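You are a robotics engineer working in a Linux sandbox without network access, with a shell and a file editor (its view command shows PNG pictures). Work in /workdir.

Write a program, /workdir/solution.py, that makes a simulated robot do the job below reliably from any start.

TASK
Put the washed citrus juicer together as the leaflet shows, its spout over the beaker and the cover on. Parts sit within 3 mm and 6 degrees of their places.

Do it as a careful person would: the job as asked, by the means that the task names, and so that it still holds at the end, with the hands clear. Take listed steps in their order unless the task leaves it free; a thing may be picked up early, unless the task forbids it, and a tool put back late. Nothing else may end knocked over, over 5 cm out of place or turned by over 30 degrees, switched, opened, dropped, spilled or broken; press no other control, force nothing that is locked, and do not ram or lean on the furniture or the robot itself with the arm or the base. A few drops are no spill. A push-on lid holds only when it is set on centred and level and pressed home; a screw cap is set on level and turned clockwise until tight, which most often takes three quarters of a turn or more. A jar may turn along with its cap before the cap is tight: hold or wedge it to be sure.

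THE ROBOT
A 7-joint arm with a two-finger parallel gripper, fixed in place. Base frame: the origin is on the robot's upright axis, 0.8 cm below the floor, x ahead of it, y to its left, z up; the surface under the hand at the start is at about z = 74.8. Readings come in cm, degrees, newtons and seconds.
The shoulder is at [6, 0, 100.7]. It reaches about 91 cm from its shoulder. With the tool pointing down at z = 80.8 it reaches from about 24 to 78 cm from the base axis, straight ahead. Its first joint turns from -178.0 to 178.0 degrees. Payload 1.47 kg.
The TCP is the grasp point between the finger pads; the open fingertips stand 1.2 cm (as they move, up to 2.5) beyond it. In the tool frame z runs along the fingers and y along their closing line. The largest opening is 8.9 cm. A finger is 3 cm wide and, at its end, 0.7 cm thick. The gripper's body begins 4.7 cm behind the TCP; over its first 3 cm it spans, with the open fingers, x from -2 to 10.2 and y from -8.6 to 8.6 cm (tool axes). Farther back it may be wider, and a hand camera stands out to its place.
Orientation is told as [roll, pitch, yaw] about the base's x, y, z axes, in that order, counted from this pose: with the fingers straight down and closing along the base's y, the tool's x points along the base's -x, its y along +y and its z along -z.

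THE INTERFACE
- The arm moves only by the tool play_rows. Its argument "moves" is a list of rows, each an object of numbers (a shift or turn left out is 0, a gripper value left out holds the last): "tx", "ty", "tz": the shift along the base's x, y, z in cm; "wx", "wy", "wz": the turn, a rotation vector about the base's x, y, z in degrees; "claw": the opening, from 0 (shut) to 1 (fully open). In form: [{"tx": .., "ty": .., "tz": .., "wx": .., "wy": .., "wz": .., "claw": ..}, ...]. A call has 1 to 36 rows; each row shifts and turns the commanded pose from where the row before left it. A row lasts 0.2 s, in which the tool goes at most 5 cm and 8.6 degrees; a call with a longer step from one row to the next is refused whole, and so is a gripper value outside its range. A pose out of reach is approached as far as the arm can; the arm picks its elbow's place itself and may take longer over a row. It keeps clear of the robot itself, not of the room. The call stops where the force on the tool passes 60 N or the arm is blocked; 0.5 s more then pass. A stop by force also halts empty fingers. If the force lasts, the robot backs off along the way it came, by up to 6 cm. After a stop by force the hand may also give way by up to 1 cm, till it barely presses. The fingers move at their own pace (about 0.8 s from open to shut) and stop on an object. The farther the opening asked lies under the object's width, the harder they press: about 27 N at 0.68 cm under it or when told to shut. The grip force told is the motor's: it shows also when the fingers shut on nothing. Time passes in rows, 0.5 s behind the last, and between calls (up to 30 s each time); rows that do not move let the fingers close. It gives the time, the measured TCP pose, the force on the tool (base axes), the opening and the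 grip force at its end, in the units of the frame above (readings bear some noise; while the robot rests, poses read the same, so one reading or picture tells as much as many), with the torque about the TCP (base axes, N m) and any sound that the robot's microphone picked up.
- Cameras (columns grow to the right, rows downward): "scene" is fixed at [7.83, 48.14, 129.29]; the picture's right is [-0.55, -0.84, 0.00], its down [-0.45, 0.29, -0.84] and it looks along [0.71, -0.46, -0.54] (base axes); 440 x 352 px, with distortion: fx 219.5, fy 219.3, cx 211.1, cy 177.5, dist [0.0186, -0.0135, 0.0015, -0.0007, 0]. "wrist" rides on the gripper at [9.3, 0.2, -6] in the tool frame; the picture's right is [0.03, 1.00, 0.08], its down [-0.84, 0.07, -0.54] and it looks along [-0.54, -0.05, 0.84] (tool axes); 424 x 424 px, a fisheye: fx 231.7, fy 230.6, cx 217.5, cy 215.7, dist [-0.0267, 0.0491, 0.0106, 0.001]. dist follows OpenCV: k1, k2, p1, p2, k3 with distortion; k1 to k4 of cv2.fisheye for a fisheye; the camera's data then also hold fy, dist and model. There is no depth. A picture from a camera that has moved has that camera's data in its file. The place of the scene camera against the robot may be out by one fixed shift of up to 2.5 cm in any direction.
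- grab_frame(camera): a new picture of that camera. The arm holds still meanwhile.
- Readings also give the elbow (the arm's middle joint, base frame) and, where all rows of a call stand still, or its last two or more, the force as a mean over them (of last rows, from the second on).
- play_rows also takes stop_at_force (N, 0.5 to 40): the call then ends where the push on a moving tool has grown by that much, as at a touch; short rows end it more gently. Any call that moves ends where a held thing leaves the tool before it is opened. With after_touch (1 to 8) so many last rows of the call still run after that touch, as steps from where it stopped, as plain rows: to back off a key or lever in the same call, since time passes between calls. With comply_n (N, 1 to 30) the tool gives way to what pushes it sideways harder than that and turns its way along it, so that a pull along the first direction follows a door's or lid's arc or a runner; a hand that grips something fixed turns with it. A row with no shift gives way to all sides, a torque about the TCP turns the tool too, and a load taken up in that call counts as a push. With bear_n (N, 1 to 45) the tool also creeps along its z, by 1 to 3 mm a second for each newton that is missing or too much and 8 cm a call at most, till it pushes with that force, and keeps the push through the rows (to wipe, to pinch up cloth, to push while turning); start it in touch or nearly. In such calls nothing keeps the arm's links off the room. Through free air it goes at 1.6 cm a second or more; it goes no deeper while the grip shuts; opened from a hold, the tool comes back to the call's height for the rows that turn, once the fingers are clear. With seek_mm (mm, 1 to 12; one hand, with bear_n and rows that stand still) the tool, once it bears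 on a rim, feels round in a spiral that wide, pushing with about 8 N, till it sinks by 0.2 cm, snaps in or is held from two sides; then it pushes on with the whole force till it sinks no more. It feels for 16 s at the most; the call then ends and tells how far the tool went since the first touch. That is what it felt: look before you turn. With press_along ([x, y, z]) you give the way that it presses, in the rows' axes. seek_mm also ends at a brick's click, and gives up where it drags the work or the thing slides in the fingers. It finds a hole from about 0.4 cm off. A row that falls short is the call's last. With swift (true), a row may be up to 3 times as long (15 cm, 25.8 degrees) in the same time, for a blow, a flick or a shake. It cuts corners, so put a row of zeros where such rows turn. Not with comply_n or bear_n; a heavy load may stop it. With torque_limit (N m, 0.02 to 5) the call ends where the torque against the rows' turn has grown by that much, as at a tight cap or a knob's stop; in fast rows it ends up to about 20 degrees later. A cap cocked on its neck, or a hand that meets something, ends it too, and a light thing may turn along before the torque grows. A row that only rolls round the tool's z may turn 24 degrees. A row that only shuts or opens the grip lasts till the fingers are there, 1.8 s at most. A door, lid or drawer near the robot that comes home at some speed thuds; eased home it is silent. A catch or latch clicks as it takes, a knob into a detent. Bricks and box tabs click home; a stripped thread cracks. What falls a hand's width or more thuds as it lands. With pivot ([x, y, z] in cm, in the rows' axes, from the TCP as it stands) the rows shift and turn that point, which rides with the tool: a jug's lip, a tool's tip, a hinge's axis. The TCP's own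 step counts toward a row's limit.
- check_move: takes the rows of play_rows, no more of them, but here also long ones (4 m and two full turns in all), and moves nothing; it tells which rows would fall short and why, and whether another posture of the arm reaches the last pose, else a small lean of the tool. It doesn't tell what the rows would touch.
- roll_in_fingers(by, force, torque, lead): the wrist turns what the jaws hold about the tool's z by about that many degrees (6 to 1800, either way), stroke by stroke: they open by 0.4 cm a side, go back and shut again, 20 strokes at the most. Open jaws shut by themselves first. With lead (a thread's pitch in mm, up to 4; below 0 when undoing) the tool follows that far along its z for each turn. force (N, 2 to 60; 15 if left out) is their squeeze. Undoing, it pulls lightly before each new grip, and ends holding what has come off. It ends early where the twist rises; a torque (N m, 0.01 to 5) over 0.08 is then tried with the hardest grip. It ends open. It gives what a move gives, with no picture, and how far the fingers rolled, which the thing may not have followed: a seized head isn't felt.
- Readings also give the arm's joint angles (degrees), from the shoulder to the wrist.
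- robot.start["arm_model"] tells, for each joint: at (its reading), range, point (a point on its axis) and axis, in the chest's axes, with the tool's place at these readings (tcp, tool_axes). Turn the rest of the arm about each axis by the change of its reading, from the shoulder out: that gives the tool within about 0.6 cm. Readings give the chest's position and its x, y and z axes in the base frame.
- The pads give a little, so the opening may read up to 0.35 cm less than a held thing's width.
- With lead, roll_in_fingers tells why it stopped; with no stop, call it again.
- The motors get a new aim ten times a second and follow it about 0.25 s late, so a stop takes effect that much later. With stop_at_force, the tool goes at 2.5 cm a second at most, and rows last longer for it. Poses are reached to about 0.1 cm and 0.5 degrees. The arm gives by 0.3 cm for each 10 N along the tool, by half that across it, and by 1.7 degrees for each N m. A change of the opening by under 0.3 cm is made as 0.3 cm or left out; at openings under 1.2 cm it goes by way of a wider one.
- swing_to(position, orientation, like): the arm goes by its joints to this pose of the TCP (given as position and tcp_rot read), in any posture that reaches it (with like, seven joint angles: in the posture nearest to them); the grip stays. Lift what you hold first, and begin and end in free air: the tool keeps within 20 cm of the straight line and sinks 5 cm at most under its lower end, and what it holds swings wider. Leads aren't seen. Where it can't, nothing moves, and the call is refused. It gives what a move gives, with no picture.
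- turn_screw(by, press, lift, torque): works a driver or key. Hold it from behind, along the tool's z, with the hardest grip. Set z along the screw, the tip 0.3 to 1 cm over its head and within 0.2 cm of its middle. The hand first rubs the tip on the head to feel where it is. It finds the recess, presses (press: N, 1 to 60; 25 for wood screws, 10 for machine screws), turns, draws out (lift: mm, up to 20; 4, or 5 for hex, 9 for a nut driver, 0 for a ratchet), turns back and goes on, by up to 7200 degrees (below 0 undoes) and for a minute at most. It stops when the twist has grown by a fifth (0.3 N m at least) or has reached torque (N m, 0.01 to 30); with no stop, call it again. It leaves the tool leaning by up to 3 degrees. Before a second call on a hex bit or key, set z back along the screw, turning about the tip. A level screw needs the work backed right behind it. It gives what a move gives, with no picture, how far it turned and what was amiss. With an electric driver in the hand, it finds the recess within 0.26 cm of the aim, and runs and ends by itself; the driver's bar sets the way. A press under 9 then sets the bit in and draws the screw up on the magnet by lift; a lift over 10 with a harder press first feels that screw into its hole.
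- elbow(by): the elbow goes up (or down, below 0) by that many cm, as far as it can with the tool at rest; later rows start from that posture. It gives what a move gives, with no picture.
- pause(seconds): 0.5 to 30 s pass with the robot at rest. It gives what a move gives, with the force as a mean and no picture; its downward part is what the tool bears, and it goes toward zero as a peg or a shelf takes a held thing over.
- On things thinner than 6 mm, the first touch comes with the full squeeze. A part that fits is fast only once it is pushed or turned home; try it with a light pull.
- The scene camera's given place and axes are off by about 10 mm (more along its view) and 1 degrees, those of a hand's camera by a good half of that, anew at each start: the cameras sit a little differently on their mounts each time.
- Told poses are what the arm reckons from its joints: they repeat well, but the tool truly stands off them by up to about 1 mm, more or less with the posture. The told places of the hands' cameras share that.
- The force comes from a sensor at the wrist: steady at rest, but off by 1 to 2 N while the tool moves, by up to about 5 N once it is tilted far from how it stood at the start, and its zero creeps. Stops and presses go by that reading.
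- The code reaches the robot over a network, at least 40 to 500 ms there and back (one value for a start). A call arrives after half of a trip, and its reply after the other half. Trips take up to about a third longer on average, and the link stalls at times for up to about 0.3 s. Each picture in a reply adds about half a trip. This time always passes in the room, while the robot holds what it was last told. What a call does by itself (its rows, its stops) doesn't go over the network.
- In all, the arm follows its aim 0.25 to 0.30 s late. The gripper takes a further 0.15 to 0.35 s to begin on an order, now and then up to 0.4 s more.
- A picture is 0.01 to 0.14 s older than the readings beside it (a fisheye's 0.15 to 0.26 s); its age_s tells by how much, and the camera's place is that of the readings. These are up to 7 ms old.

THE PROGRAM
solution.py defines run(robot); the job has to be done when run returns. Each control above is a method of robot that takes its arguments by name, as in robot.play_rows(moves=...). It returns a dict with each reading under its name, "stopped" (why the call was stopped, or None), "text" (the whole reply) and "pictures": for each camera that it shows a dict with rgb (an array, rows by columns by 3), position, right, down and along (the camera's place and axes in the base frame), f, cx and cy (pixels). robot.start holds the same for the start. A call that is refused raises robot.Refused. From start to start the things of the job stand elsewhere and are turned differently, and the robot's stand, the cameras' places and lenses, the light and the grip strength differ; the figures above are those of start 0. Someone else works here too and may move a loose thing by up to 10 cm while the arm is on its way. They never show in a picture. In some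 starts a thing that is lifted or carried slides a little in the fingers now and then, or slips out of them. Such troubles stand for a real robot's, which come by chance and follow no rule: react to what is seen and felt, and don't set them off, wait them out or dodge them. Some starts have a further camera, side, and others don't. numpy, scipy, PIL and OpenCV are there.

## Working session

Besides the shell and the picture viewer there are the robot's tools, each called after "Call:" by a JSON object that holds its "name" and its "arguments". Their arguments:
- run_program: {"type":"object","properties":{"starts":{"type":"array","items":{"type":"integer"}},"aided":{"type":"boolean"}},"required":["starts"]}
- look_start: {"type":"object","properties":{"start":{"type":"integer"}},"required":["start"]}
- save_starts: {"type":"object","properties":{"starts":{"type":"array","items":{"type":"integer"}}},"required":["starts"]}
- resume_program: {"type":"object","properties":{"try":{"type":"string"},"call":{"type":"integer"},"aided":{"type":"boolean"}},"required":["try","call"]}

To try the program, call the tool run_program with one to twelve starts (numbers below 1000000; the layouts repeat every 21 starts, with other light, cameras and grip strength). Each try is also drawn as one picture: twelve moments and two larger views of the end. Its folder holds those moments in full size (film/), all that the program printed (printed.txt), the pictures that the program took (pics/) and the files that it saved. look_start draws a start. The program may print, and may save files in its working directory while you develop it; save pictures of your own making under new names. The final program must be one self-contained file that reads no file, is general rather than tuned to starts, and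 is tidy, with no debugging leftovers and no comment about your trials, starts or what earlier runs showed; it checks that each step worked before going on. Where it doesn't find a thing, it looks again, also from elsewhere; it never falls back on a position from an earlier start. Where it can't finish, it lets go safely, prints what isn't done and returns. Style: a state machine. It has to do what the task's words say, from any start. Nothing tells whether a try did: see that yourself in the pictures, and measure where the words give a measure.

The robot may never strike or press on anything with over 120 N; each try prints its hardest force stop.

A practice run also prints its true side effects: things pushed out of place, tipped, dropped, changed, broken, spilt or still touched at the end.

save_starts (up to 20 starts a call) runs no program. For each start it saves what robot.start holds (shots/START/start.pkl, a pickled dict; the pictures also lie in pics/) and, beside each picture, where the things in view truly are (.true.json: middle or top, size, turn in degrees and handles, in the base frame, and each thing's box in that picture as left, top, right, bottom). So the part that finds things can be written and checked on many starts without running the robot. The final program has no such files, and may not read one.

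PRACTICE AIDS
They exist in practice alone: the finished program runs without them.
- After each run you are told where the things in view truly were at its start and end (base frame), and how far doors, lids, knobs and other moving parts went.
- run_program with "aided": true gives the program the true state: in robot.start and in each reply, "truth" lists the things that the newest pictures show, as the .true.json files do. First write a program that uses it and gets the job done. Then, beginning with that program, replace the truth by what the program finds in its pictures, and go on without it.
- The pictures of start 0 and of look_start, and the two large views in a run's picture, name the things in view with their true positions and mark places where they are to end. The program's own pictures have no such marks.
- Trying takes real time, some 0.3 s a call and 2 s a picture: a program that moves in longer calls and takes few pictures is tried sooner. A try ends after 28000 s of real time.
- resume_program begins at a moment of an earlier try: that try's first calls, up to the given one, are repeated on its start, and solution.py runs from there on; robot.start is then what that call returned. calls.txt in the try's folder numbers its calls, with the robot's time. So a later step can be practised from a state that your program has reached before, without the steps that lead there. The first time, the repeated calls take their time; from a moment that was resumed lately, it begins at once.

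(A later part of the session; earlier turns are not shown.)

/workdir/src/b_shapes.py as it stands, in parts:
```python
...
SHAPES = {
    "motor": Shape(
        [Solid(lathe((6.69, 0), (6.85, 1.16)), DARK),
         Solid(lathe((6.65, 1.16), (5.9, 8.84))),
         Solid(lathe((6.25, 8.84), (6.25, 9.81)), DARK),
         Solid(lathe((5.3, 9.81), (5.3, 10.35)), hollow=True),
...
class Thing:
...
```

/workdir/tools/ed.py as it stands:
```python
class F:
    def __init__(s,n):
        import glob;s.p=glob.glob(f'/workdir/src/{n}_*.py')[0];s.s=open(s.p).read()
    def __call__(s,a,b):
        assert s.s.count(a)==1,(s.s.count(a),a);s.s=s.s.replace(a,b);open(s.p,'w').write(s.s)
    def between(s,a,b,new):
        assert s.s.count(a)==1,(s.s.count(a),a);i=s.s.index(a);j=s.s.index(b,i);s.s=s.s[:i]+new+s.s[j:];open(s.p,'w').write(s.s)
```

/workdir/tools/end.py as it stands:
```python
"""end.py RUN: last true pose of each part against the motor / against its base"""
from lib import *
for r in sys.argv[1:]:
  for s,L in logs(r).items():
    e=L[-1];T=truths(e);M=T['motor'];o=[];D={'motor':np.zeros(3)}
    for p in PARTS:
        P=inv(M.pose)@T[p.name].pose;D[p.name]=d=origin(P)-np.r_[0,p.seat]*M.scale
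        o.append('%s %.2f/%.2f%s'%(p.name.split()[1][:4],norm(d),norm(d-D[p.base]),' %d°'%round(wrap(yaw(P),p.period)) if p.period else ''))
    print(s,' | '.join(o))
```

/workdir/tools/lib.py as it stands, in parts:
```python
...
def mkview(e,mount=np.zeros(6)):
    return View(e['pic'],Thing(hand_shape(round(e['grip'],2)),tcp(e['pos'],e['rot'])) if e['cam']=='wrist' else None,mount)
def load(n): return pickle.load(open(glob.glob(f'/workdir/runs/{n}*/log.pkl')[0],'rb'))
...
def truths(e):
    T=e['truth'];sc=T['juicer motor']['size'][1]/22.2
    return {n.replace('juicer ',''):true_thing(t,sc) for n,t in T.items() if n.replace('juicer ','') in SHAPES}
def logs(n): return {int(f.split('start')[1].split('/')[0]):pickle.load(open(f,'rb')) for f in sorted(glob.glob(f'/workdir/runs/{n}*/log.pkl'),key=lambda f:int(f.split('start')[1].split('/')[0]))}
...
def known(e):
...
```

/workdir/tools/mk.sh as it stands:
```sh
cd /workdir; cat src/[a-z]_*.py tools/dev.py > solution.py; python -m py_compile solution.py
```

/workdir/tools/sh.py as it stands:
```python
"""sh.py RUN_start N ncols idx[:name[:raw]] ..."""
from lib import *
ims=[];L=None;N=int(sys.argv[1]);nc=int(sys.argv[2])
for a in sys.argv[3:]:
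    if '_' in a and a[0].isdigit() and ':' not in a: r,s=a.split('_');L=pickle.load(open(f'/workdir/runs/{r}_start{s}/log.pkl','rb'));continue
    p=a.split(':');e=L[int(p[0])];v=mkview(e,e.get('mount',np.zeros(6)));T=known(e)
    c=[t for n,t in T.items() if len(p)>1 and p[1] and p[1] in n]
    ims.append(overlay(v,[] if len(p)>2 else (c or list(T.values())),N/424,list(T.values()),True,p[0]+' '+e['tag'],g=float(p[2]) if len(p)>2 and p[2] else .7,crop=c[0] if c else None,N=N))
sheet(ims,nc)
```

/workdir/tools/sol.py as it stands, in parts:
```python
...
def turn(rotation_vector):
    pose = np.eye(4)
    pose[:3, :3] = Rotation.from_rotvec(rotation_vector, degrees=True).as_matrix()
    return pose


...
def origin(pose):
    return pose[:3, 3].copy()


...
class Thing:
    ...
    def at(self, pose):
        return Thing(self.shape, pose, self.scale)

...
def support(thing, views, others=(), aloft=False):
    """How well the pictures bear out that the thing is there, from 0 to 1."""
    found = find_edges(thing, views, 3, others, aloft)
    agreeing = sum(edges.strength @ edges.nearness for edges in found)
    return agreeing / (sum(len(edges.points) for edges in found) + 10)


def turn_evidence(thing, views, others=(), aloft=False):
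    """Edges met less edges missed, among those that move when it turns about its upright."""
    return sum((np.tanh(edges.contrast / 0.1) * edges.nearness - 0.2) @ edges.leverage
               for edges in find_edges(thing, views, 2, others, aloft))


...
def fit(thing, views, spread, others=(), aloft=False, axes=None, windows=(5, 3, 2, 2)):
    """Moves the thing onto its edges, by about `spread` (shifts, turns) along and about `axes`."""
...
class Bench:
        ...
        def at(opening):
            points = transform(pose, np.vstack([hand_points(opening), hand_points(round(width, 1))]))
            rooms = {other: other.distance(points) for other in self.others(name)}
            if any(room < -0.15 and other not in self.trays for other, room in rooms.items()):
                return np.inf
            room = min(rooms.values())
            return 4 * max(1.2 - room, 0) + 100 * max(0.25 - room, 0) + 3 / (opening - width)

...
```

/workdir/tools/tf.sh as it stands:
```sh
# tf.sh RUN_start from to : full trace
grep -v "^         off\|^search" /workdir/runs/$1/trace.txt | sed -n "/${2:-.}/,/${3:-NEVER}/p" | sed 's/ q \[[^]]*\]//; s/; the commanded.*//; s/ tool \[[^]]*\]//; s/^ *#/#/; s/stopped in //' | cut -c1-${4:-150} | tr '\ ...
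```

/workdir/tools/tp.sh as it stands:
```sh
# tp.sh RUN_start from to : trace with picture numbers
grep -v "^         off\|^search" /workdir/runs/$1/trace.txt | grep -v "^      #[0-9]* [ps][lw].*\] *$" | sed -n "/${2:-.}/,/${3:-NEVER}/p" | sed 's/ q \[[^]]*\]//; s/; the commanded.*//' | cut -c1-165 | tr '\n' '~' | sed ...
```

```bash
cd /workdir/tools && export OMP_NUM_THREADS=1 && python sh.py 400 4 034_128 12:pan 13:pan 79:large 80:large; python - <<'E'
from lib import *
L=load('034_start129')
for idx in ((53,54),(54,),(58,)):
    V=[mkview(L[i],L[i]['mount']) for i in idx];K=known(L[54]);oth=[t for n,t in K.items() if n!='juice bowl']
    b=K['juice bowl'];b=b.at(b.pose@turn(Z*-11.5))
    t=time.time();print(np.round([turn_evidence(b.at(b.pose@turn(Z*a)),V,oth,True) for a in np.arange(-3,14,.5)]).astype(int),(time.time()-t)/34)
E
tail -qn1 ../runs/034_*/trace.txt
```

```text
[-15 -12 -11 -13 -15 -17  -4  37  51  47  15 -13 -19 -17 -14 -10  -6  -8 -10 -11 -12 -12 -12 -14 -11  -7   2   5   7   5   4   3   0   0] 0.013291576329399557
[-3 -4 -6 -8 -8 -7 -1 14 21 21 16  0 -8 -8 -8 -7 -7 -6 -4 -3 -3 -4 -5 -6 -5 -3  1  5  6  5  5  4  2  1] 0.0062768739812514365
[-4 -4 -4 -6 -8 -8 -2 15 24 24 19  3 -7 -9 -8 -7 -6 -6 -5 -5 -4 -4 -3 -4 -3 -2 -1  1  3  5  6  5  4  2] 0.006431362208198099
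calls 339 pics 91 cpu 66.839570474
calls 372 pics 97 cpu 72.669682311
calls 351 pics 94 cpu 70.009010791
calls 415 pics 113 cpu 83.289619476
calls 398 pics 108 cpu 121.55088702
calls 343 pics 92 cpu 71.271230842
calls 342 pics 91 cpu 66.75530483
calls 360 pics 97 cpu 71.516436964
```

View /workdir/v/a.png

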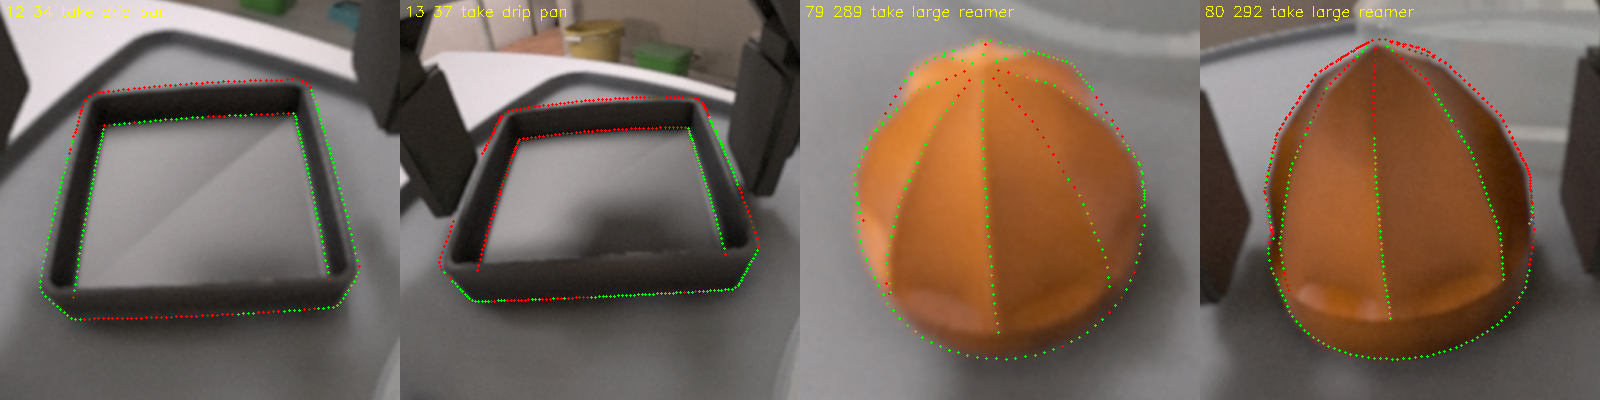

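```bash
cd /workdir/tools && export OMP_NUM_THREADS=1 && python - <<'E'
from ed import F
f=F('c')
f("for angle in range(0, thing.shape.period, 3)]","for angle in range(thing.shape.period)]")
E
grep -n "proof\|check" ../src/b_shapes.py; python - <<'E'
from lib import *
print({n:(s.proof,s.check) for n,s in SHAPES.items()})
D={}
for r in ('030','033','034'):
  for s,L in logs(r).items():
    for i,e in enumerate(L):
        for k,n,p in e.get('est',[]):
            if k!='track':continue
            v=mkview(e,e['mount']);K=known(e);oth=[t for m,t in K.items() if m!=n];t=Thing(SHAPES[n],p,K['motor'].scale)
            a=max(support(t,[v],oth,al) for al in (0,1));t2=fit(t,[v],[.2,.2,.2,0,0,0],oth,windows=(3,2))
            b=max(support(t2,[v],oth,al) for al in (0,1))
            good=norm(origin(truths(e)[n].pose)-origin(p))<.6
            D.setdefault((n,good),[]).append((a,b))
for k,d in sorted(D.items()):
    d=np.sort(d,0);print(k,len(d),d[:4].T.round(2).tolist() if k[1] else d[-4:].T.round(2).tolist())
E
```

```text
101:    proof: float = 0.58     # the support from which it counts as found in a search
102:    check: float = 0.45     # the support from which it counts as being where it is expected
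{'motor': (0.6, 0.42), 'drip pan': (0.68, 0.4), 'drip grid': (0.78, 0.8), 'juice beaker': (0.55, 0.48), 'drive shaft': (0.6, 0.42), 'juice bowl': (0.46, 0.38), 'pulp strainer': (0.6, 0.5), 'small reamer': (0.53, 0.45), 'large reamer': (0.58, 0.45), 'dust cover': (0.46, 0.32)}
('drip grid', np.False_) 1 [[0.05], [0.06]]
('drip grid', np.True_) 80 [[0.91, 0.93, 0.93, 0.93], [0.91, 0.92, 0.93, 0.93]]
('drip pan', np.False_) 1 [[0.22], [0.26]]
('drip pan', np.True_) 91 [[0.39, 0.41, 0.53, 0.53], [0.55, 0.55, 0.57, 0.6]]
('drive shaft', np.True_) 78 [[0.62, 0.65, 0.66, 0.66], [0.62, 0.65, 0.66, 0.66]]
('dust cover', np.True_) 78 [[0.43, 0.44, 0.46, 0.49], [0.47, 0.47, 0.48, 0.5]]
('juice beaker', np.True_) 79 [[0.62, 0.63, 0.64, 0.64], [0.64, 0.65, 0.65, 0.65]]
('juice bowl', np.True_) 110 [[0.51, 0.51, 0.53, 0.53], [0.53, 0.62, 0.67, 0.67]]
('large reamer', np.False_) 1 [[0.05], [0.05]]
('large reamer', np.True_) 85 [[0.44, 0.45, 0.47, 0.72], [0.72, 0.72, 0.73, 0.73]]
('pulp strainer', np.True_) 81 [[0.82, 0.85, 0.86, 0.86], [0.83, 0.85, 0.85, 0.85]]
('small reamer', np.True_) 78 [[0.54, 0.57, 0.63, 0.64], [0.6, 0.64, 0.65, 0.65]]
```

```bash
cd /workdir/tools && export OMP_NUM_THREADS=1 && python - <<'E'
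from ed import F
f=F('e')
f("        score = max(support(seen, [view], others, aloft) for aloft in (False, True))",
  "        closest = fit(seen, [view], [0.2, 0.2, 0.2, 0, 0, 0], others, windows=(3, 2))\n        score = max(support(closest, [view], others, aloft) for aloft in (False, True))")
E
sh mk.sh
```

```text
(no output)
```

Call:
{"name": "run_program", "arguments": {"starts": [127,130,135,136,137,138,139,141,142,143,144,145], "aided": true}}

```text
start 127: the program ran to its end; ended at 657 s after 321 calls; force stops 0; side effects: none; picture: runs/035_start127/film.png
truly, at the start (base frame, cm): juicer motor middle [56.6, -2.2, 78.8], turned -76.0 degrees; drip pan middle [48.1, 19.0, 74.5], turned -46.0 degrees; drip grid middle [45.3, 30.9, 74.9], turned -174.0 degrees; juice beaker middle [56.8, 16.0, 76.5], turned -93.0 degrees; drive shaft middle [46.1, -28.9, 77.0], turned 133.0 degrees; juice bowl middle [63.5, 27.8, 76.1], turned -156.0 degrees; pulp strainer middle [51.0, -41.8, 74.5], turned -97.0 degrees; small reamer middle [54.4, -29.4, 75.3], turned -124.0 degrees; large reamer middle [64.5, -29.2, 76.1], turned 130.0 degrees; dust cover middle [66.1, -43.8, 77.6], turned -91.0 degrees; parts tray middle [58.6, -38.2, 73.9], turned -87.0 degrees
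truly, at the end (base frame, cm): juicer motor middle [56.6, -2.2, 78.8], turned -76.0 degrees; drip pan middle [50.0, -3.9, 74.8], turned -166.0 degrees; drip grid middle [50.1, -3.9, 75.7], turned 105.0 degrees; juice beaker middle [50.1, -3.9, 78.3], turned -104.0 degrees; juice bowl middle [58.9, -1.5, 85.6], turned -74.0 degrees; pulp strainer middle [60.8, -1.0, 85.5], turned -48.0 degrees; large reamer middle [60.9, -1.1, 90.5], turned 105.0 degrees; dust cover middle [60.8, -0.9, 91.3], turned -46.0 degrees; parts tray middle [56.5, 24.0, 73.9], turned -85.0 degrees
The juicer is put together.

start 130: the program ran to its end; ended at 887 s after 441 calls; force stops 0; side effects: none; picture: runs/035_start130/film.png
truly, at the start (base frame, cm): juicer motor middle [55.0, 5.8, 79.2], turned -143.0 degrees; drip pan middle [51.9, 29.5, 74.9], turned 39.0 degrees; drip grid middle [50.7, 39.8, 75.4], turned -51.0 degrees; juice beaker middle [62.1, 24.0, 77.0], turned 16.0 degrees; drive shaft middle [51.1, -20.2, 77.5], turned -136.0 degrees; juice bowl middle [69.0, -32.8, 76.5], turned -102.0 degrees; pulp strainer middle [54.3, -38.5, 75.0], turned -31.0 degrees; small reamer middle [59.2, -21.4, 75.8], turned 150.0 degrees; large reamer middle [69.4, -22.5, 76.5], turned -15.0 degrees; dust cover middle [65.0, 38.8, 78.1], turned 111.0 degrees
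truly, at the end (base frame, cm): juicer motor middle [53.8, 6.3, 79.2], turned -142.0 degrees; drip pan middle [49.8, 11.7, 75.3], turned -142.0 degrees; drip grid middle [49.8, 11.7, 76.1], turned 38.0 degrees; juice beaker middle [49.9, 11.7, 78.7], turned -66.0 degrees; juice bowl middle [55.3, 4.6, 85.9], turned -142.0 degrees; pulp strainer middle [56.4, 3.1, 85.8], turned 8.0 degrees; large reamer middle [56.5, 3.0, 90.8], turned 82.0 degrees; dust cover middle [56.5, 3.0, 91.6], turned 173.0 degrees; parts tray middle [60.8, 34.1, 74.4], turned -89.0 degrees
fit_in: the drip pan does not go home
fit_in: the drip pan does not go home
approach: things are not as they seemed
The juicer is put together.

start 135: the program ran to its end; ended at 705 s after 325 calls; force stops 0; side effects: none; picture: runs/035_start135/film.png
truly, at the start (base frame, cm): juicer motor middle [62.4, 2.7, 79.8], turned 121.0 degrees; drip pan middle [58.7, 38.9, 75.1], turned -108.0 degrees; drip grid middle [58.3, 28.1, 75.6], turned -130.0 degrees; juice beaker middle [68.4, 25.6, 77.3], turned -136.0 degrees; drive shaft middle [52.5, -14.5, 77.8], turned 11.0 degrees; juice bowl middle [75.7, 34.0, 76.8], turned -120.0 degrees; pulp strainer middle [53.4, -29.1, 75.2], turned -69.0 degrees; small reamer middle [58.4, -14.8, 76.0], turned -155.0 degrees; large reamer middle [65.9, -20.4, 76.8], turned -8.0 degrees; dust cover middle [69.0, -33.3, 78.5], turned 37.0 degrees
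truly, at the end (base frame, cm): juicer motor middle [62.2, 2.5, 79.8], turned 121.0 degrees; drip pan middle [68.4, 6.4, 75.5], turned 31.0 degrees; drip grid middle [68.5, 6.4, 76.4], turned -59.0 degrees; juice beaker middle [68.5, 6.4, 79.2], turned -135.0 degrees; juice bowl middle [60.1, 1.3, 86.9], turned 121.0 degrees; pulp strainer middle [58.4, 0.3, 86.8], turned -39.0 degrees; large reamer middle [58.4, 0.1, 92.0], turned -59.0 degrees; dust cover middle [58.3, 0.3, 92.9], turned 8.0 degrees; teal t-shirt middle [94.8, 19.3, 78.2], its own corners (two of the hem, then the upper outer ends) [[85.4, 19.4, 74.4], [96.1, 21.0, 74.0], [85.4, 7.4, 75.0], [88.7, 26.0, 74.0]], the middle of its top edge [105.5, 14.7, 74.3], 12% lying open; parts tray middle [68.4, 32.0, 74.5], turned -98.0 degrees
The juicer is put together.

start 136: the program ran to its end; ended at 719 s after 343 calls; force stops 0; side effects: none; picture: runs/035_start136/film.png
truly, at the start (base frame, cm): juicer motor middle [66.0, 2.9, 80.1], turned 11.0 degrees; drip pan middle [57.6, 37.5, 75.7], turned -14.0 degrees; drip grid middle [57.6, 24.2, 76.2], turned 83.0 degrees; juice beaker middle [66.5, 24.5, 77.8], turned 35.0 degrees; drive shaft middle [52.1, -18.8, 78.3], turned 66.0 degrees; juice bowl middle [72.4, 36.8, 77.3], turned -144.0 degrees; pulp strainer middle [57.7, -31.3, 75.8], turned 59.0 degrees; small reamer middle [61.3, -21.9, 76.6], turned 67.0 degrees; large reamer middle [71.5, -18.1, 77.3], turned -160.0 degrees; dust cover middle [73.0, -30.1, 78.9], turned -83.0 degrees; parts tray middle [65.5, 32.3, 75.2], turned -87.0 degrees
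truly, at the end (base frame, cm): juicer motor middle [66.0, 2.9, 80.1], turned 11.0 degrees; drip pan middle [67.4, -3.7, 76.0], turned 11.0 degrees; drip grid middle [67.4, -3.6, 76.9], turned 11.0 degrees; juice beaker middle [67.4, -3.6, 79.6], turned -44.0 degrees; juice bowl middle [65.5, 5.5, 86.9], turned 11.0 degrees; pulp strainer middle [65.1, 7.4, 86.8], turned 74.0 degrees; large reamer middle [65.1, 7.3, 91.8], turned -79.0 degrees; dust cover middle [65.2, 7.4, 92.6], turned -42.0 degrees; citrus juicer leaflet middle [92.7, -23.6, 87.7], turned -91.0 degrees; parts tray middle [65.1, -27.6, 75.2], turned -92.0 degrees
take: the drip grid is not where it was
The juicer is put together.

start 137: the program ran to its end; ended at 805 s after 425 calls; force stops 0; side effects: none; picture: runs/035_start137/film.png
truly, at the start (base frame, cm): juicer motor middle [55.0, -4.1, 78.7], turned -53.0 degrees; drip pan middle [51.1, 30.8, 74.4], turned -177.0 degrees; drip grid middle [52.6, 15.2, 74.8], turned 26.0 degrees; juice beaker middle [71.2, -27.3, 76.4], turned -132.0 degrees; drive shaft middle [57.0, -24.5, 76.9], turned -38.0 degrees; juice bowl middle [66.6, 27.2, 76.0], turned -160.0 degrees; pulp strainer middle [58.2, -40.1, 74.4], turned -171.0 degrees; small reamer middle [60.8, -26.3, 75.2], turned -113.0 degrees; large reamer middle [61.6, 16.9, 76.0], turned -7.0 degrees; dust cover middle [73.9, -41.5, 77.5], turned -76.0 degrees
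truly, at the end (base frame, cm): juicer motor middle [55.0, -4.1, 78.7], turned -53.0 degrees; drip pan middle [49.5, -8.2, 74.7], turned 127.0 degrees; drip grid middle [49.6, -8.2, 75.5], turned 126.0 degrees; juice beaker middle [49.6, -8.2, 78.2], turned -35.0 degrees; juice bowl middle [56.9, -2.5, 85.4], turned -53.0 degrees; pulp strainer middle [58.5, -1.4, 85.3], turned -102.0 degrees; large reamer middle [58.5, -1.4, 90.3], turned -53.0 degrees; dust cover middle [58.3, -1.3, 91.1], turned -71.0 degrees
approach: things are not as they seemed
inspect: the dust cover does not sit in its place
inspect: the dust cover does not sit in its place
The juicer is put together.

start 138: the program ran to its end; ended at 715 s after 417 calls; force stops 0; side effects: none; picture: runs/035_start138/film.png
truly, at the start (base frame, cm): juicer motor middle [51.8, 44.4, 79.6], turned -19.0 degrees; drip pan middle [32.6, 51.8, 75.2], turned 43.0 degrees; drip grid middle [22.6, 57.9, 75.7], turned 8.0 degrees; juice beaker middle [68.3, 32.9, 77.3], turned 23.0 degrees; drive shaft middle [61.3, 21.8, 77.8], turned 159.0 degrees; juice bowl middle [33.2, 66.1, 76.8], turned 52.0 degrees; pulp strainer middle [73.3, 13.7, 75.2], turned -24.0 degrees; small reamer middle [65.8, 26.3, 76.0], turned -49.0 degrees; large reamer middle [40.5, 56.6, 76.8], turned -86.0 degrees; dust cover middle [78.9, 27.1, 78.4], turned -7.0 degrees
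truly, at the end (base frame, cm): juicer motor middle [51.8, 44.4, 79.6], turned -19.0 degrees; drip pan middle [49.4, 37.9, 75.6], turned -109.0 degrees; drip grid middle [49.5, 37.8, 76.4], turned -19.0 degrees; juice beaker middle [49.4, 37.8, 79.1], turned 64.0 degrees; juice bowl middle [52.5, 46.8, 86.5], turned -19.0 degrees; pulp strainer middle [53.1, 48.7, 86.4], turned 14.0 degrees; large reamer middle [53.2, 48.6, 91.4], turned -63.0 degrees; dust cover middle [53.0, 48.6, 92.2], turned -55.0 degrees; parts tray middle [32.9, 61.2, 74.6], turned -34.0 degrees; parts tray middle [73.6, 23.7, 74.6], turned -35.0 degrees
inspect: the dust cover does not sit in its place
inspect: the dust cover does not sit in its place
The juicer is put together.

start 139: the program ran to its end; ended at 734 s after 410 calls; force stops 0; side effects: none; picture: runs/035_start139/film.png
truly, at the start (base frame, cm): juicer motor middle [56.2, -8.3, 79.4], turned 78.0 degrees; drip pan middle [58.5, 14.9, 74.6], turned -9.0 degrees; drip grid middle [52.8, 28.0, 75.1], turned -148.0 degrees; juice beaker middle [67.8, 14.5, 76.9], turned -147.0 degrees; drive shaft middle [57.9, -31.3, 77.4], turned -136.0 degrees; juice bowl middle [66.6, 29.8, 76.4], turned 19.0 degrees; pulp strainer middle [60.1, -41.7, 74.7], turned -31.0 degrees; small reamer middle [63.6, -26.5, 75.5], turned -141.0 degrees; large reamer middle [72.5, -27.5, 76.4], turned -164.0 degrees; dust cover middle [74.4, -42.3, 78.1], turned -8.0 degrees
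truly, at the end (base frame, cm): juicer motor middle [56.2, -8.3, 79.4], turned 78.0 degrees; drip pan middle [63.5, -9.9, 75.0], turned -12.0 degrees; drip grid middle [63.5, -9.9, 76.0], turned -102.0 degrees; juice beaker middle [63.5, -10.0, 78.8], turned 111.0 degrees; drive shaft middle [50.8, -8.5, 87.8], turned -78.0 degrees; juice bowl middle [52.7, -9.2, 88.1], turned 75.0 degrees; pulp strainer middle [60.1, -41.7, 74.7], turned -31.0 degrees; small reamer middle [63.6, -26.5, 75.5], turned -141.0 degrees; large reamer middle [72.5, -27.5, 76.4], turned -164.0 degrees; dust cover middle [74.4, -42.3, 78.1], turned -8.0 degrees
inspect: the juice bowl does not sit in its place
carry: the juice bowl has slipped
find_part: the juice bowl is not to be seen
find_part: the juice bowl is not to be seen
find_part: the juice bowl is not to be seen
withdraw: the hand was stopped on its way up
Not done: juice bowl, pulp strainer, small reamer, large reamer, dust cover

start 141: the program ran to its end; ended at 653 s after 331 calls; force stops 0; side effects: none; picture: runs/035_start141/film.png
truly, at the start (base frame, cm): juicer motor middle [39.6, 36.8, 78.6], turned -73.0 degrees; drip pan middle [24.4, 64.5, 74.3], turned -139.0 degrees; drip grid middle [30.9, 54.3, 74.8], turned 140.0 degrees; juice beaker middle [39.3, 57.8, 76.4], turned 113.0 degrees; drive shaft middle [56.2, 18.9, 76.8], turned -68.0 degrees; juice bowl middle [37.1, 72.6, 75.9], turned -4.0 degrees; pulp strainer middle [65.9, 9.7, 74.3], turned 136.0 degrees; small reamer middle [65.9, 23.1, 75.1], turned 70.0 degrees; large reamer middle [70.8, 28.1, 75.9], turned 177.0 degrees; dust cover middle [80.4, 21.5, 77.4], turned -40.0 degrees
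truly, at the end (base frame, cm): juicer motor middle [39.6, 36.8, 78.6], turned -73.0 degrees; drip pan middle [33.1, 34.7, 74.6], turned 108.0 degrees; drip grid middle [33.2, 34.7, 75.5], turned -73.0 degrees; juice beaker middle [33.2, 34.8, 78.1], turned 97.0 degrees; juice bowl middle [41.9, 37.6, 85.3], turned -72.0 degrees; pulp strainer middle [43.7, 38.1, 85.3], turned -173.0 degrees; large reamer middle [43.8, 38.1, 90.2], turned 108.0 degrees; dust cover middle [43.8, 38.1, 91.0], turned -26.0 degrees
The juicer is put together.

start 142: the program ran to its end; ended at 708 s after 325 calls; force stops 0; side effects: none; picture: runs/035_start142/film.png
truly, at the start (base frame, cm): juicer motor middle [67.0, 6.2, 79.4], turned 19.0 degrees; drip pan middle [50.8, 39.1, 74.7], turned 13.0 degrees; drip grid middle [54.4, 27.5, 75.2], turned -143.0 degrees; juice beaker middle [63.9, 26.7, 76.9], turned 89.0 degrees; drive shaft middle [50.8, -15.9, 77.4], turned 125.0 degrees; juice bowl middle [64.3, 42.1, 76.4], turned 83.0 degrees; pulp strainer middle [54.6, -29.1, 74.8], turned 25.0 degrees; small reamer middle [55.1, -17.6, 75.6], turned 60.0 degrees; large reamer middle [66.7, -15.0, 76.4], turned -15.0 degrees; dust cover middle [69.5, -29.1, 78.1], turned 104.0 degrees; parts tray middle [61.6, -24.7, 74.1], turned -85.0 degrees
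truly, at the end (base frame, cm): juicer motor middle [67.0, 6.2, 79.4], turned 18.0 degrees; drip pan middle [69.3, -0.9, 75.1], turned -72.0 degrees; drip grid middle [69.4, -0.9, 76.0], turned -161.0 degrees; juice beaker middle [69.4, -0.9, 78.8], turned -42.0 degrees; juice bowl middle [66.3, 8.6, 86.6], turned 18.0 degrees; pulp strainer middle [65.6, 10.6, 86.4], turned 42.0 degrees; large reamer middle [65.6, 10.6, 91.8], turned 153.0 degrees; dust cover middle [65.6, 10.6, 92.6], turned -28.0 degrees; citrus juicer leaflet middle [91.6, -15.7, 86.7], turned -87.0 degrees; parts tray middle [61.7, -24.6, 74.1], turned -85.0 degrees; teal t-shirt middle [89.5, 24.6, 77.8], its own corners (two of the hem, then the upper outer ends) [[80.1, 23.2, 73.9], [90.4, 26.6, 73.6], [82.1, 11.3, 74.6], [82.2, 30.3, 73.5]], the middle of its top edge [100.7, 21.9, 73.8], 12% lying open
The juicer is put together.

start 143: the program ran to its end; ended at 634 s after 331 calls; force stops 0; side effects: none; picture: runs/035_start143/film.png
truly, at the start (base frame, cm): juicer motor middle [63.6, -4.3, 79.2], turned -12.0 degrees; drip pan middle [48.5, 30.1, 74.7], turned -4.0 degrees; drip grid middle [46.2, 19.9, 75.2], turned 83.0 degrees; juice beaker middle [55.0, 18.0, 76.8], turned 94.0 degrees; drive shaft middle [53.6, -26.5, 77.3], turned 35.0 degrees; juice bowl middle [72.3, -38.2, 76.4], turned -173.0 degrees; pulp strainer middle [55.6, -43.5, 74.8], turned 143.0 degrees; small reamer middle [59.2, -26.2, 75.6], turned -87.0 degrees; large reamer middle [69.5, -25.9, 76.4], turned 143.0 degrees; dust cover middle [62.8, 29.2, 78.0], turned 65.0 degrees
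truly, at the end (base frame, cm): juicer motor middle [63.6, -4.3, 79.2], turned -12.0 degrees; drip pan middle [62.2, -11.2, 75.1], turned -12.0 degrees; drip grid middle [62.1, -11.1, 76.0], turned -12.0 degrees; juice beaker middle [62.2, -11.2, 78.7], turned -99.0 degrees; juice bowl middle [64.0, -1.8, 86.1], turned -13.0 degrees; pulp strainer middle [64.4, 0.1, 86.0], turned -103.0 degrees; large reamer middle [64.5, 0.1, 91.2], turned 124.0 degrees; dust cover middle [64.4, 0.2, 92.0], turned 84.0 degrees; citrus juicer leaflet middle [90.4, -26.0, 86.7], turned -85.0 degrees; parts tray middle [63.8, -35.5, 74.1], turned -83.0 degrees
The juicer is put together.

start 144: the program ran to its end; ended at 615 s after 351 calls; force stops 0; side effects: none; picture: runs/035_start144/film.png
truly, at the start (base frame, cm): juicer motor middle [54.8, -2.9, 80.0], turned 180.0 degrees; drip pan middle [56.0, 32.5, 75.8], turned 143.0 degrees; drip grid middle [51.5, 19.6, 76.2], turned 86.0 degrees; juice beaker middle [62.6, 14.3, 77.8], turned -93.0 degrees; drive shaft middle [49.8, -26.3, 78.3], turned 18.0 degrees; juice bowl middle [67.1, 28.2, 77.3], turned 142.0 degrees; pulp strainer middle [50.7, -40.7, 75.8], turned 163.0 degrees; small reamer middle [55.4, -26.8, 76.6], turned 80.0 degrees; large reamer middle [63.9, -28.1, 77.3], turned 63.0 degrees; dust cover middle [65.4, -39.1, 78.9], turned -71.0 degrees; parts tray middle [59.5, -35.0, 75.2], turned -94.0 degrees
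truly, at the end (base frame, cm): juicer motor middle [54.8, -2.9, 80.0], turned 180.0 degrees; drip pan middle [54.9, 3.9, 76.1], turned -90.0 degrees; drip grid middle [54.9, 4.0, 76.9], turned 179.0 degrees; juice beaker middle [55.0, 4.0, 79.5], turned -94.0 degrees; juice bowl middle [54.8, -5.2, 86.7], turned 179.0 degrees; pulp strainer middle [54.9, -7.1, 86.6], turned 160.0 degrees; large reamer middle [54.9, -7.1, 91.5], turned -1.0 degrees; dust cover middle [54.8, -7.2, 92.3], turned -42.0 degrees; parts tray middle [62.7, 24.5, 75.2], turned -100.0 degrees
approach: things are not as they seemed
The juicer is put together.

start 145: the program ran to its end; ended at 460 s after 303 calls; force stops 0; side effects: none; picture: runs/035_start145/film.png
truly, at the start (base frame, cm): juicer motor middle [54.3, -5.1, 79.8], turned -48.0 degrees; drip pan middle [56.6, 21.7, 75.2], turned 125.0 degrees; drip grid middle [58.1, 33.7, 75.7], turned -172.0 degrees; juice beaker middle [63.5, 16.4, 77.4], turned -67.0 degrees; drive shaft middle [46.1, -28.4, 77.9], turned 74.0 degrees; juice bowl middle [69.3, -38.9, 76.9], turned 173.0 degrees; pulp strainer middle [51.5, -39.6, 75.2], turned -172.0 degrees; small reamer middle [53.6, -26.8, 76.1], turned 25.0 degrees; large reamer middle [62.1, -26.9, 76.9], turned 135.0 degrees; dust cover middle [74.3, 26.7, 78.5], turned -116.0 degrees
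truly, at the end (base frame, cm): juicer motor middle [54.3, -5.1, 79.8], turned -48.0 degrees; drip pan middle [48.9, -10.0, 75.6], turned 42.0 degrees; drip grid middle [49.0, -9.9, 76.5], turned 132.0 degrees; juice beaker middle [56.2, 17.5, 76.9], turned -97.0 degrees; drive shaft middle [46.1, -28.4, 77.9], turned 74.0 degrees; juice bowl middle [69.3, -38.9, 76.9], turned 173.0 degrees; pulp strainer middle [51.5, -39.6, 75.2], turned -172.0 degrees; small reamer middle [53.6, -26.8, 76.1], turned 25.0 degrees; large reamer middle [62.1, -26.9, 76.9], turned 135.0 degrees; dust cover middle [74.3, 26.7, 78.5], turned -116.0 degrees; parts tray middle [59.7, -35.6, 74.6], turned -85.0 degrees
take: the drip grid is not where it was
carry: the hand was stopped on its way up
find_part: the juice beaker is not to be seen
find_part: the juice beaker is not to be seen
find_part: the juice beaker is not to be seen
Not done: juice beaker, drive shaft, juice bowl, pulp strainer, small reamer, large reamer, dust cover
```

```bash
cd /workdir/tools && export OMP_NUM_THREADS=1 && python ev.py 035 | grep -v "TROUBLE" | cut -c1-150; sh tf.sh 035_start145 "STATE approach juice beaker" "STATE find_part" 170
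```

```text
035_start127 beaker 0.15/0.10; juice beaker [0.08 0.21 0.12] yaw 0 views 1; dust cover [-0.25  0.09  0.13] yaw 0 views 2 | seeks ['grid'] calls 321
      twist 12.3 [ 12.  -12.7]
035_start130 beaker 0.20/0.00; drip grid [-0.17  0.18  0.04] yaw 0 views 1; juice beaker [-0.17  0.18  0.03] yaw 0 views 1 | seeks ['pan', 'pan', 'pan
      moved dust cover 0.03 | err [ 1.91  4.96 -0.19] tool [ 4.58 -2.69] yaw 0.0 tilt 0/0
      twist 11.4 [ 11.2 -11.5]
035_start135 beaker 0.20/0.00 | seeks ['pan', 'grid'] calls 325
      twist 10.8 [  9.9 -11.7]
035_start136 beaker 0.29/0.00; drip grid [0.13 0.34 0.13] yaw 0 views 1; juice beaker [0.13 0.34 0.1 ] yaw 0 views 1; pulp strainer [-0.02  0.25  0.03
      twist 12.1 [ 11.5 -12.7]
035_start137 beaker 0.07/0.00; dust cover [-0.25  0.02  0.03] yaw 0 views 2 | seeks ['pan', 'grid'] calls 425
      twist 12.1 [ 10.8 -13.5]
      moved small reamer 0.0 | err [2.19 5.23 0.06] tool [-0.72 -5.62] yaw 21.0 tilt 0/0
035_start138 beaker 0.13/0.00; dust cover [-0.23 -0.02  0.08] yaw 0 views 2 | seeks ['cover'] calls 417
      twist 11.8 [ 11.1 -12.5]
035_start139 beaker 0.13/0.09; juice bowl [ 0.05 -0.07  0.04] yaw -5 views 4; pulp strainer MISSING; small reamer MISSING; large reamer MISSING; dust 
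      twist 11.8 [  7.8 -15.7]
      STATE put_back juice bowl
035_start141 beaker 0.15/0.10; drip grid [0.14 0.2  0.04] yaw 0 views 1; juice beaker [0.04 0.22 0.12] yaw 0 views 1 | seeks ['pan'] calls 331
      twist 12.6 [ 13.1 -12.1]
035_start142 beaker 0.19/0.00 | seeks ['pan', 'grid'] calls 325
      twist 12.2 [ 12.6 -11.9]
035_start143 beaker 0.06/0.14 | seeks ['pan'] calls 331
      twist 12.1 [ 11.5 -12.6]
035_start144 beaker 0.23/0.10; small reamer [ 0.   -0.06 -0.04] yaw -3 views 1 | seeks [] calls 351
      moved small reamer 0.19 | err [-6.06 42.27 -0.  ] tool [ 33.67 -26.26] yaw -18.0 tilt 0/0
      twist 12.7 [ 13.3 -12.2]
035_start145 juice beaker MISSING; drive shaft MISSING; juice bowl MISSING; pulp strainer MISSING; small reamer MISSING; large reamer MISSING; dust co
      SLIP       #122 play_ t213 [63.42, 16.22, 90.04] [0.1,  topped in row 5: the held thing left the tool; the commande 
STATE approach juice beaker
plan juice beaker 3.0 tilt 0 width 5.5 7.5
#111 swing t198 [63.52, 16.32, 91.17] [0.0, -0.2, -150.0] F [-0.2, -0.7, -0.1] T [0.1, -0.04, 0.0] w 8.88 0.1  
[34] track juice beaker 0.76 [-0.05 -0.06  0.  ] | err [-0.04 -0.18 -0.02] yaw 0.0 tilt 0/0
#114 play_ t201 [63.52, 16.27, 91.17] [0.0, -0.2, -150.1] F [-0.2, -0.6, 0.0] T [0.09, -0.03, -0.01] w 7.48 0.0  
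STATE take juice beaker
#115 play_ t205 [63.51, 16.21, 83.83] [0.0, -0.2, -150.1] F [-0.4, -0.4, 0.3] T [0.07, -0.06, -0.01] w 7.48 0.0  
[35] track juice beaker 0.86 [-0.02 -0.04  0.  ] | err [-0.06 -0.22 -0.02] yaw 0.0 tilt 0/0
#118 play_ t208 [63.44, 16.21, 80.07] [0.0, -0.2, -150.1] F [-0.3, -0.4, 0.2] T [0.07, -0.04, 0.0] w 7.48 0.1  
[36] track juice beaker 0.85 [0.02 0.   0.  ] | err [-0.04 -0.21 -0.02] yaw 0.0 tilt 0/0
#121 play_ t212 [63.45, 16.21, 80.11] [0.0, -0.2, -150.1] F [-0.1, -0.3, 0.3] T [0.06, -0.01, 0.01] w 5.45 22.0  
width juice beaker -0.01
STATE carry juice beaker
#122 play_ t213 [63.42, 16.22, 90.04] [0.1, 0.2, -150.1] F [-0.2, -0.3, 0.5] T [0.06, -0.03, 0.0] w 4.72 0.1 row 5: the held thing left the tool; the commande 
TROUBLE carry the hand was stopped on its way up
STATE recover juice beaker
[37] load [ 0.08  0.15 -0.12] [0.01 0.01 1.59] | err [ 7.25 -1.28 12.81] yaw 0.0 tilt 0/87
#125 play_ t216 [63.42, 16.22, 90.05] [0.1, 0.1, -150.1] F [-0.1, -0.5, 0.3] T [0.08, -0.01, 0.0] w 7.52 0.0  
#126 play_ t217 [63.39, 16.21, 91.2] [0.1, 0.2, -150.1] F [-0.3, -0.7, 0.3] T [0.11, -0.04, -0.01] w 7.52 0.1  
#127 play_ t218 [63.39, 16.21, 91.2] [0.1, 0.2, -150.1] F [-0.3, -0.6, 0.3] T [0.1, -0.04, -0.01] w 8.88 0.0  
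[38] STATE find_part juice beaker
```

```bash
cd /workdir/tools && sh tf.sh 035_start139 "STATE fit_in juice bowl" "carry the juice bowl has" 150 | head -60
```

```text
STATE fit_in juice bowl
[51] load [0.59 0.6  0.59] [0.03 0.03 0.  ] | err [ 0.06  0.01 -0.  ] yaw 4.5 tilt 0/0
juicer 0.57 [-0.03  0.02  0.  ] | err [0.09 0.03 0.01] yaw -0.5 tilt 0/0
#190 play_ t351 [53.45, -13.49, 91.53] [-0.3, 0.3, -164.5] F [0.1, 0.2, -1.6] T [-0.14, -0.01, 0.01] w 0.4 26.0  
#191 play_ t355 [53.46, -13.5, 89.5] [-0.4, 0.4, -164.5] F [-0.1, 0.5, 0.4] T [-0.12, -0.04, 0.02] w 0.4 25.8 row 17: TOUCH
[52] load [0.55 0.56 0.55] [-0.04  0.    0.  ] | err [ 0.03 -0.   -0.02] yaw 4.5 tilt 0/0
gap juice bowl -0.07 [0. 0. 0.] False | err [ 0.03 -0.   -0.02] yaw 4.5 tilt 0/0 | TRUE rel [ 0.05 -0.07  9.82] yaw -5.0
STATE square_up juice bowl
STATE let_go juice bowl
#194 play_ t358 [53.46, -13.51, 89.5] [-0.4, 0.3, -164.5] F [-0.1, 0.4, 0.3] T [-0.06, -0.01, 0.02] w 1.4 0.0  
#195 play_ t360 [53.38, -13.48, 96.85] [-0.4, 0.4, -164.5] F [-0.3, 0.1, 0.2] T [-0.03, -0.05, 0.0] w 1.4 0.1  
#196 play_ t362 [53.38, -13.49, 96.84] [-0.4, 0.4, -164.5] F [-0.2, 0.1, 0.2] T [-0.01, -0.03, 0.01] w 8.89 0.1  
STATE inspect juice bowl
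[53] juicer 0.66 [ 0.01 -0.03  0.  ] | err [ 0.12 -0.01  0.01] yaw -0.5 tilt 0/0
#199 swing t364 [50.15, -7.28, 100.54] [0.0, 27.1, 170.5] F [-0.3, 0.4, 0.1] T [-0.05, -0.04, -0.01] w 8.89 0.0  
[54] placed juice bowl 2 0.6 [ 0.04 -0.08] -5.0 68 | err [ 0.12 -0.01 -0.04] yaw -0.5 tilt 0/0 | TRUE rel [ 0.05 -0.07  9.91] yaw -5.0
#202 swing t373 [50.1, -10.28, 99.07] [0.0, 15.1, -119.1] F [-0.9, -0.2, 0.1] T [0.02, -0.11, -0.02] w 8.89 0.0  
[55] placed juice bowl 3 0.59 [ 0.03 -0.07] -5.0 88 | err [ 0.11 -0.02 -0.04] yaw -0.5 tilt 0/0 | TRUE rel [ 0.05 -0.07  9.91] yaw -5.0
#205 swing t387 [51.07, -4.03, 99.09] [0.0, 14.8, 101.1] F [0.0, 0.4, 0.3] T [-0.04, 0.01, 0.0] w 8.89 0.0  
[56] placed juice bowl 4 0.57 [ 0.04 -0.07] -4.9 112 | err [ 0.1  -0.01 -0.04] yaw -0.5 tilt 0/0 | TRUE rel [ 0.05 -0.07  9.91] yaw -5.0
TROUBLE inspect the juice bowl does not sit in its place
STATE recover juice bowl
#208 play_ t400 [51.07, -4.03, 99.09] [0.1, 14.8, 101.1] F [-0.1, 0.4, 0.3] T [-0.05, -0.01, 0.01] w 8.89 0.2  
#209 play_ t401 [51.07, -4.04, 99.09] [0.1, 14.8, 101.1] F [0.0, 0.5, 0.2] T [-0.07, 0.0, 0.01] w 8.89 0.0  
[57] STATE find_part juice bowl
STATE approach juice bowl
#212 swing t405 [50.17, -7.55, 100.5] [0.2, 26.9, 170.2] F [-0.2, 0.1, 0.2] T [-0.02, -0.02, 0.0] w 8.89 0.1  
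[58] track juice bowl 0.44 [0.04 0.01 0.  ] | err [ 0.15  0.   -0.04] yaw -0.5 tilt 0/0
plan juice bowl 3.0 tilt 0 width 0.5 2.5
#215 swing t423 [49.9, -13.46, 96.81] [0.0, 0.1, 162.6] F [-0.2, 0.4, 0.2] T [-0.07, -0.02, 0.0] w 8.89 0.0  
[59] track juice bowl 0.64 [-0.04  0.02  0.  ] | err [ 0.1   0.02 -0.04] yaw -0.5 tilt 0/0
#218 play_ t442 [49.89, -13.46, 96.81] [0.1, 0.2, 162.7] F [-0.2, 0.2, 0.2] T [-0.03, -0.03, 0.0] w 2.45 0.0  
STATE take juice bowl
#219 play_ t444 [49.87, -13.45, 92.92] [0.1, 0.2, 162.7] F [-0.1, 0.1, 0.3] T [-0.02, -0.01, 0.01] w 2.45 0.0  
[60] track juice bowl 0.76 [-0.04 -0.01  0.  ] | err [ 0.06  0.01 -0.04] yaw -0.3 tilt 0/0
#222 play_ t466 [49.81, -13.46, 89.46] [0.1, 0.2, 162.7] F [-0.3, 0.1, 0.4] T [-0.02, -0.05, 0.01] w 2.45 0.0  
[61] track juice bowl 0.81 [ 0.04 -0.03  0.  ] | err [ 0.1  -0.01 -0.04] yaw -0.2 tilt 0/0
#225 play_ t490 [49.81, -13.46, 89.48] [0.0, 0.2, 162.7] F [-0.5, 0.4, 0.5] T [-0.1, -0.14, -0.01] w 0.61 27.9  
width juice bowl 0.09
STATE carry juice bowl
#226 play_ t491 [49.76, -13.45, 99.83] [0.1, -0.1, 162.3] F [-0.4, 0.2, -1.2] T [-0.13, -0.03, 0.0] w 0.68 28.6  
[62] load [0.08 0.18 0.07] [-0.32  0.1   0.34] | err [0.2  0.66 5.33] yaw 3.2 tilt 0/12
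TROUBLE carry the juice bowl has slipped
```

```bash
cd /workdir/tools && sh tp.sh 035_start139 "STATE approach juice bowl" "STATE fit_in" | grep -v "^ *#" | head -12 | sed 's/ tool \[[^]]*\]//'; for s in 137 138; do grep "^placed dust\|^gap dust\|^placed juice bowl" ../runs/035_start$s/trace.txt | sed 's/ tool \[[^]]*\]//; s/yaw 0.0 tilt//; s/dust cover//'| cut -c1-120; done; python end.py 035 | grep "^13[678]\|^127\|^130\|^141\|^144"
```

```text
STATE approach juice bowl
[45] track juice bowl 0.67 [ 0.01 -0.03  0.  ] | err [ 0.11  0.03 -0.02] yaw -0.6 tilt 0/0
plan juice bowl 3.2 tilt 0 width 0.5 2.5
[46] track juice bowl 0.76 [-0.04  0.05  0.  ] | err [ 0.07  0.07 -0.02] yaw -0.4 tilt 0/0
STATE take juice bowl
[47] track juice bowl 0.9 [-0.05 -0.03  0.  ] | err [ 0.02  0.04 -0.02] yaw -0.3 tilt 0/0
[48] track juice bowl 0.88 [-0.03 -0.04  0.  ] | err [-0.01  0.   -0.02] yaw -0.2 tilt 0/0
width juice bowl -0.05
STATE carry juice bowl
[49] load [0.77 0.8  0.82] [-0.03  0.02 -0.01] | err [ 0.09 -0.04  0.05] yaw 0.2 tilt 0/0
[50] load [0.3  0.41 0.56] [ 0.1  -0.07 -0.18] | err [0.05 0.02 0.  ] yaw 4.6 tilt 0/0
juicer 0.59 [ 0.07 -0.03  0.  ] | err [ 0.15 -0.    0.01] yaw -0.6 tilt 0/0
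placed juice bowl 2 0.82 [-0.04  0.07] -0.1 68 | err [-0.   -0.03 -0.01] yaw -0.2 tilt 0/0 | TRUE rel [0.01 0.12 9.9 ] y
gap  0.14 [0. 0. 0.] False | err [ 0.01 -0.    0.09]  0/0 | TRUE rel [-0.05  0.12 14.  ] yaw -16.0
placed  2 0.6 [ 0.21 -0.15] 0.0 0 | err [-0.05  0.07 -0.04]  0/0 | TRUE rel [-0.05  0.12 14.  ] yaw -16.0
placed  3 0.6 [ 0.2  -0.16] 0.0 0 | err [-0.05  0.06 -0.04]  0/0 | TRUE rel [-0.05  0.12 14.  ] yaw -16.0
placed  4 0.6 [ 0.21 -0.15] 0.0 0 | err [-0.05  0.06 -0.04]  0/0 | TRUE rel [-0.05  0.12 14.  ] yaw -16.0
gap  0.36 [0. 0. 0.] False | err [-0.06 -0.07  0.41]  0/2 | TRUE rel [-0.33  0.08 13.9 ] yaw -16.0
placed  2 0.6 [ 0.14 -0.17] 0.0 0 | err [-0.01  0.03 -0.04]  0/0 | TRUE rel [-0.11  0.04 14.  ] yaw -17.0
placed  3 0.6 [ 0.13 -0.18] 0.0 0 | err [-0.02  0.02 -0.04]  0/0 | TRUE rel [-0.11  0.04 14.  ] yaw -17.0
placed  4 0.59 [ 0.13 -0.18] 0.0 0 | err [-0.02  0.03 -0.04]  0/0 | TRUE rel [-0.11  0.04 14.  ] yaw -17.0
gap  0.34 [0. 0. 0.] False | err [-0.06 -0.05  0.38]  0/2 | TRUE rel [-0.33  0.08 13.9 ] yaw -17.0
placed  2 0.58 [ 0.09 -0.11] 0.0 0 | err [ 0.03 -0.01 -0.04]  0/0 | TRUE rel [-0.25  0.02 14.  ] yaw -18.0
placed juice bowl 2 0.77 [0.   0.12] 0.1 74 | err [ 0.04 -0.04 -0.05] yaw -0.5 tilt 0/0 | TRUE rel [-0.02  0.1   9.92] y
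gap  0.08 [0. 0. 0.] False | err [ 0.02 -0.11 -0.03]  0/0 | TRUE rel [-0.17  0.11 14.05] yaw -36.0
placed  2 0.57 [0.16 0.13] 0.0 0 | err [-0.08 -0.06 -0.11]  0/0 | TRUE rel [-0.17  0.11 14.05] yaw -36.0
placed  3 0.56 [0.18 0.14] 0.0 0 | err [-0.07 -0.07 -0.11]  0/0 | TRUE rel [-0.17  0.11 14.05] yaw -36.0
placed  4 0.56 [0.18 0.15] 0.0 0 | err [-0.06 -0.07 -0.11]  0/0 | TRUE rel [-0.17  0.11 14.05] yaw -36.0
gap  0.91 [0. 0. 0.] False | err [ 0.03 -0.05  0.11]  0/0 | TRUE rel [-0.45  0.01 14.73] yaw -36.0
gap  0.84 [0.   0.25 0.  ] False | err [ 0.09 -0.05  0.14]  0/0 | TRUE rel [-0.29  0.17 14.64] yaw -37.0
gap  0.92 [-0.22 -0.13  0.  ] False | err [-0.02 -0.06  0.12]  0/0 | TRUE rel [-0.6   0.17 14.73] yaw -37.0
gap  0.24 [ 0.22 -0.13  0.  ] False | err [ 0.07 -0.07  0.23]  0/1 | TRUE rel [-0.29 -0.14 13.95] yaw -36.0
placed  2 0.59 [ 0.26 -0.  ] 0.0 0 | err [-0.05  0.   -0.11]  0/0 | TRUE rel [-0.2  -0.11 14.05] yaw -36.0
placed  3 0.58 [ 0.27 -0.  ] 0.0 0 | err [-0.04 -0.   -0.11]  0/0 | TRUE rel [-0.2  -0.11 14.05] yaw -36.0
placed  4 0.57 [ 0.28 -0.  ] 0.0 0 | err [-0.04 -0.   -0.11]  0/0 | TRUE rel [-0.2  -0.11 14.05] yaw -36.0
gap  0.88 [0. 0. 0.] False | err [ 0.08 -0.05  0.07]  0/0 | TRUE rel [-0.57  0.07 14.73] yaw -36.0
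gap  0.22 [0. 0. 0.] True | err [-0.04  0.02  0.06]  1/0 | TRUE rel [-0.23 -0.02 14.05] yaw -36.0
placed  2 0.57 [0.17 0.11] 0.0 0 | err [-0.02  0.05 -0.11]  0/0 | TRUE rel [-0.23 -0.02 14.05] yaw -36.0
127 pan 0.17/0.17 0° | grid 0.27/0.27 1° | beak 0.26/0.02 | shaf 0.15/0.15 0° | bowl 0.19/0.19 2° | stra 0.16/0.06 | ream 0.07/0.10 1° | ream 0.16/0.11 1° | cove 0.29/0.13
130 pan 0.25/0.25 0° | grid 0.25/0.25 0° | beak 0.35/0.10 | shaf 0.10/0.10 0° | bowl 0.17/0.17 0° | stra 0.18/0.08 | ream 0.10/0.00 0° | ream 0.10/0.04 -1° | cove 0.10/0.10
136 pan 0.29/0.29 0° | grid 0.39/0.39 0° | beak 0.38/0.03 | shaf 0.17/0.17 0° | bowl 0.25/0.25 0° | stra 0.25/0.03 | ream 0.16/0.06 -1° | ream 0.16/0.04 0° | cove 0.26/0.09
137 pan 0.14/0.14 0° | grid 0.16/0.16 -1° | beak 0.19/0.08 | shaf 0.06/0.06 0° | bowl 0.17/0.17 0° | stra 0.13/0.09 | ream 0.08/0.12 0° | ream 0.13/0.15 0° | cove 0.25/0.14
138 pan 0.23/0.23 0° | grid 0.14/0.14 0° | beak 0.15/0.11 | shaf 0.10/0.10 0° | bowl 0.15/0.15 0° | stra 0.21/0.07 | ream 0.08/0.11 0° | ream 0.07/0.04 1° | cove 0.25/0.15
141 pan 0.19/0.19 1° | grid 0.24/0.24 0° | beak 0.26/0.13 | shaf 0.11/0.11 0° | bowl 0.14/0.14 1° | stra 0.05/0.10 | ream 0.05/0.10 0° | ream 0.12/0.11 1° | cove 0.10/0.12
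144 pan 0.12/0.12 0° | grid 0.12/0.12 -1° | beak 0.21/0.10 | shaf 0.07/0.07 0° | bowl 0.07/0.07 -1° | stra 0.12/0.13 | ream 0.07/0.08 -3° | ream 0.12/0.11 -1° | cove 0.07/0.11
```

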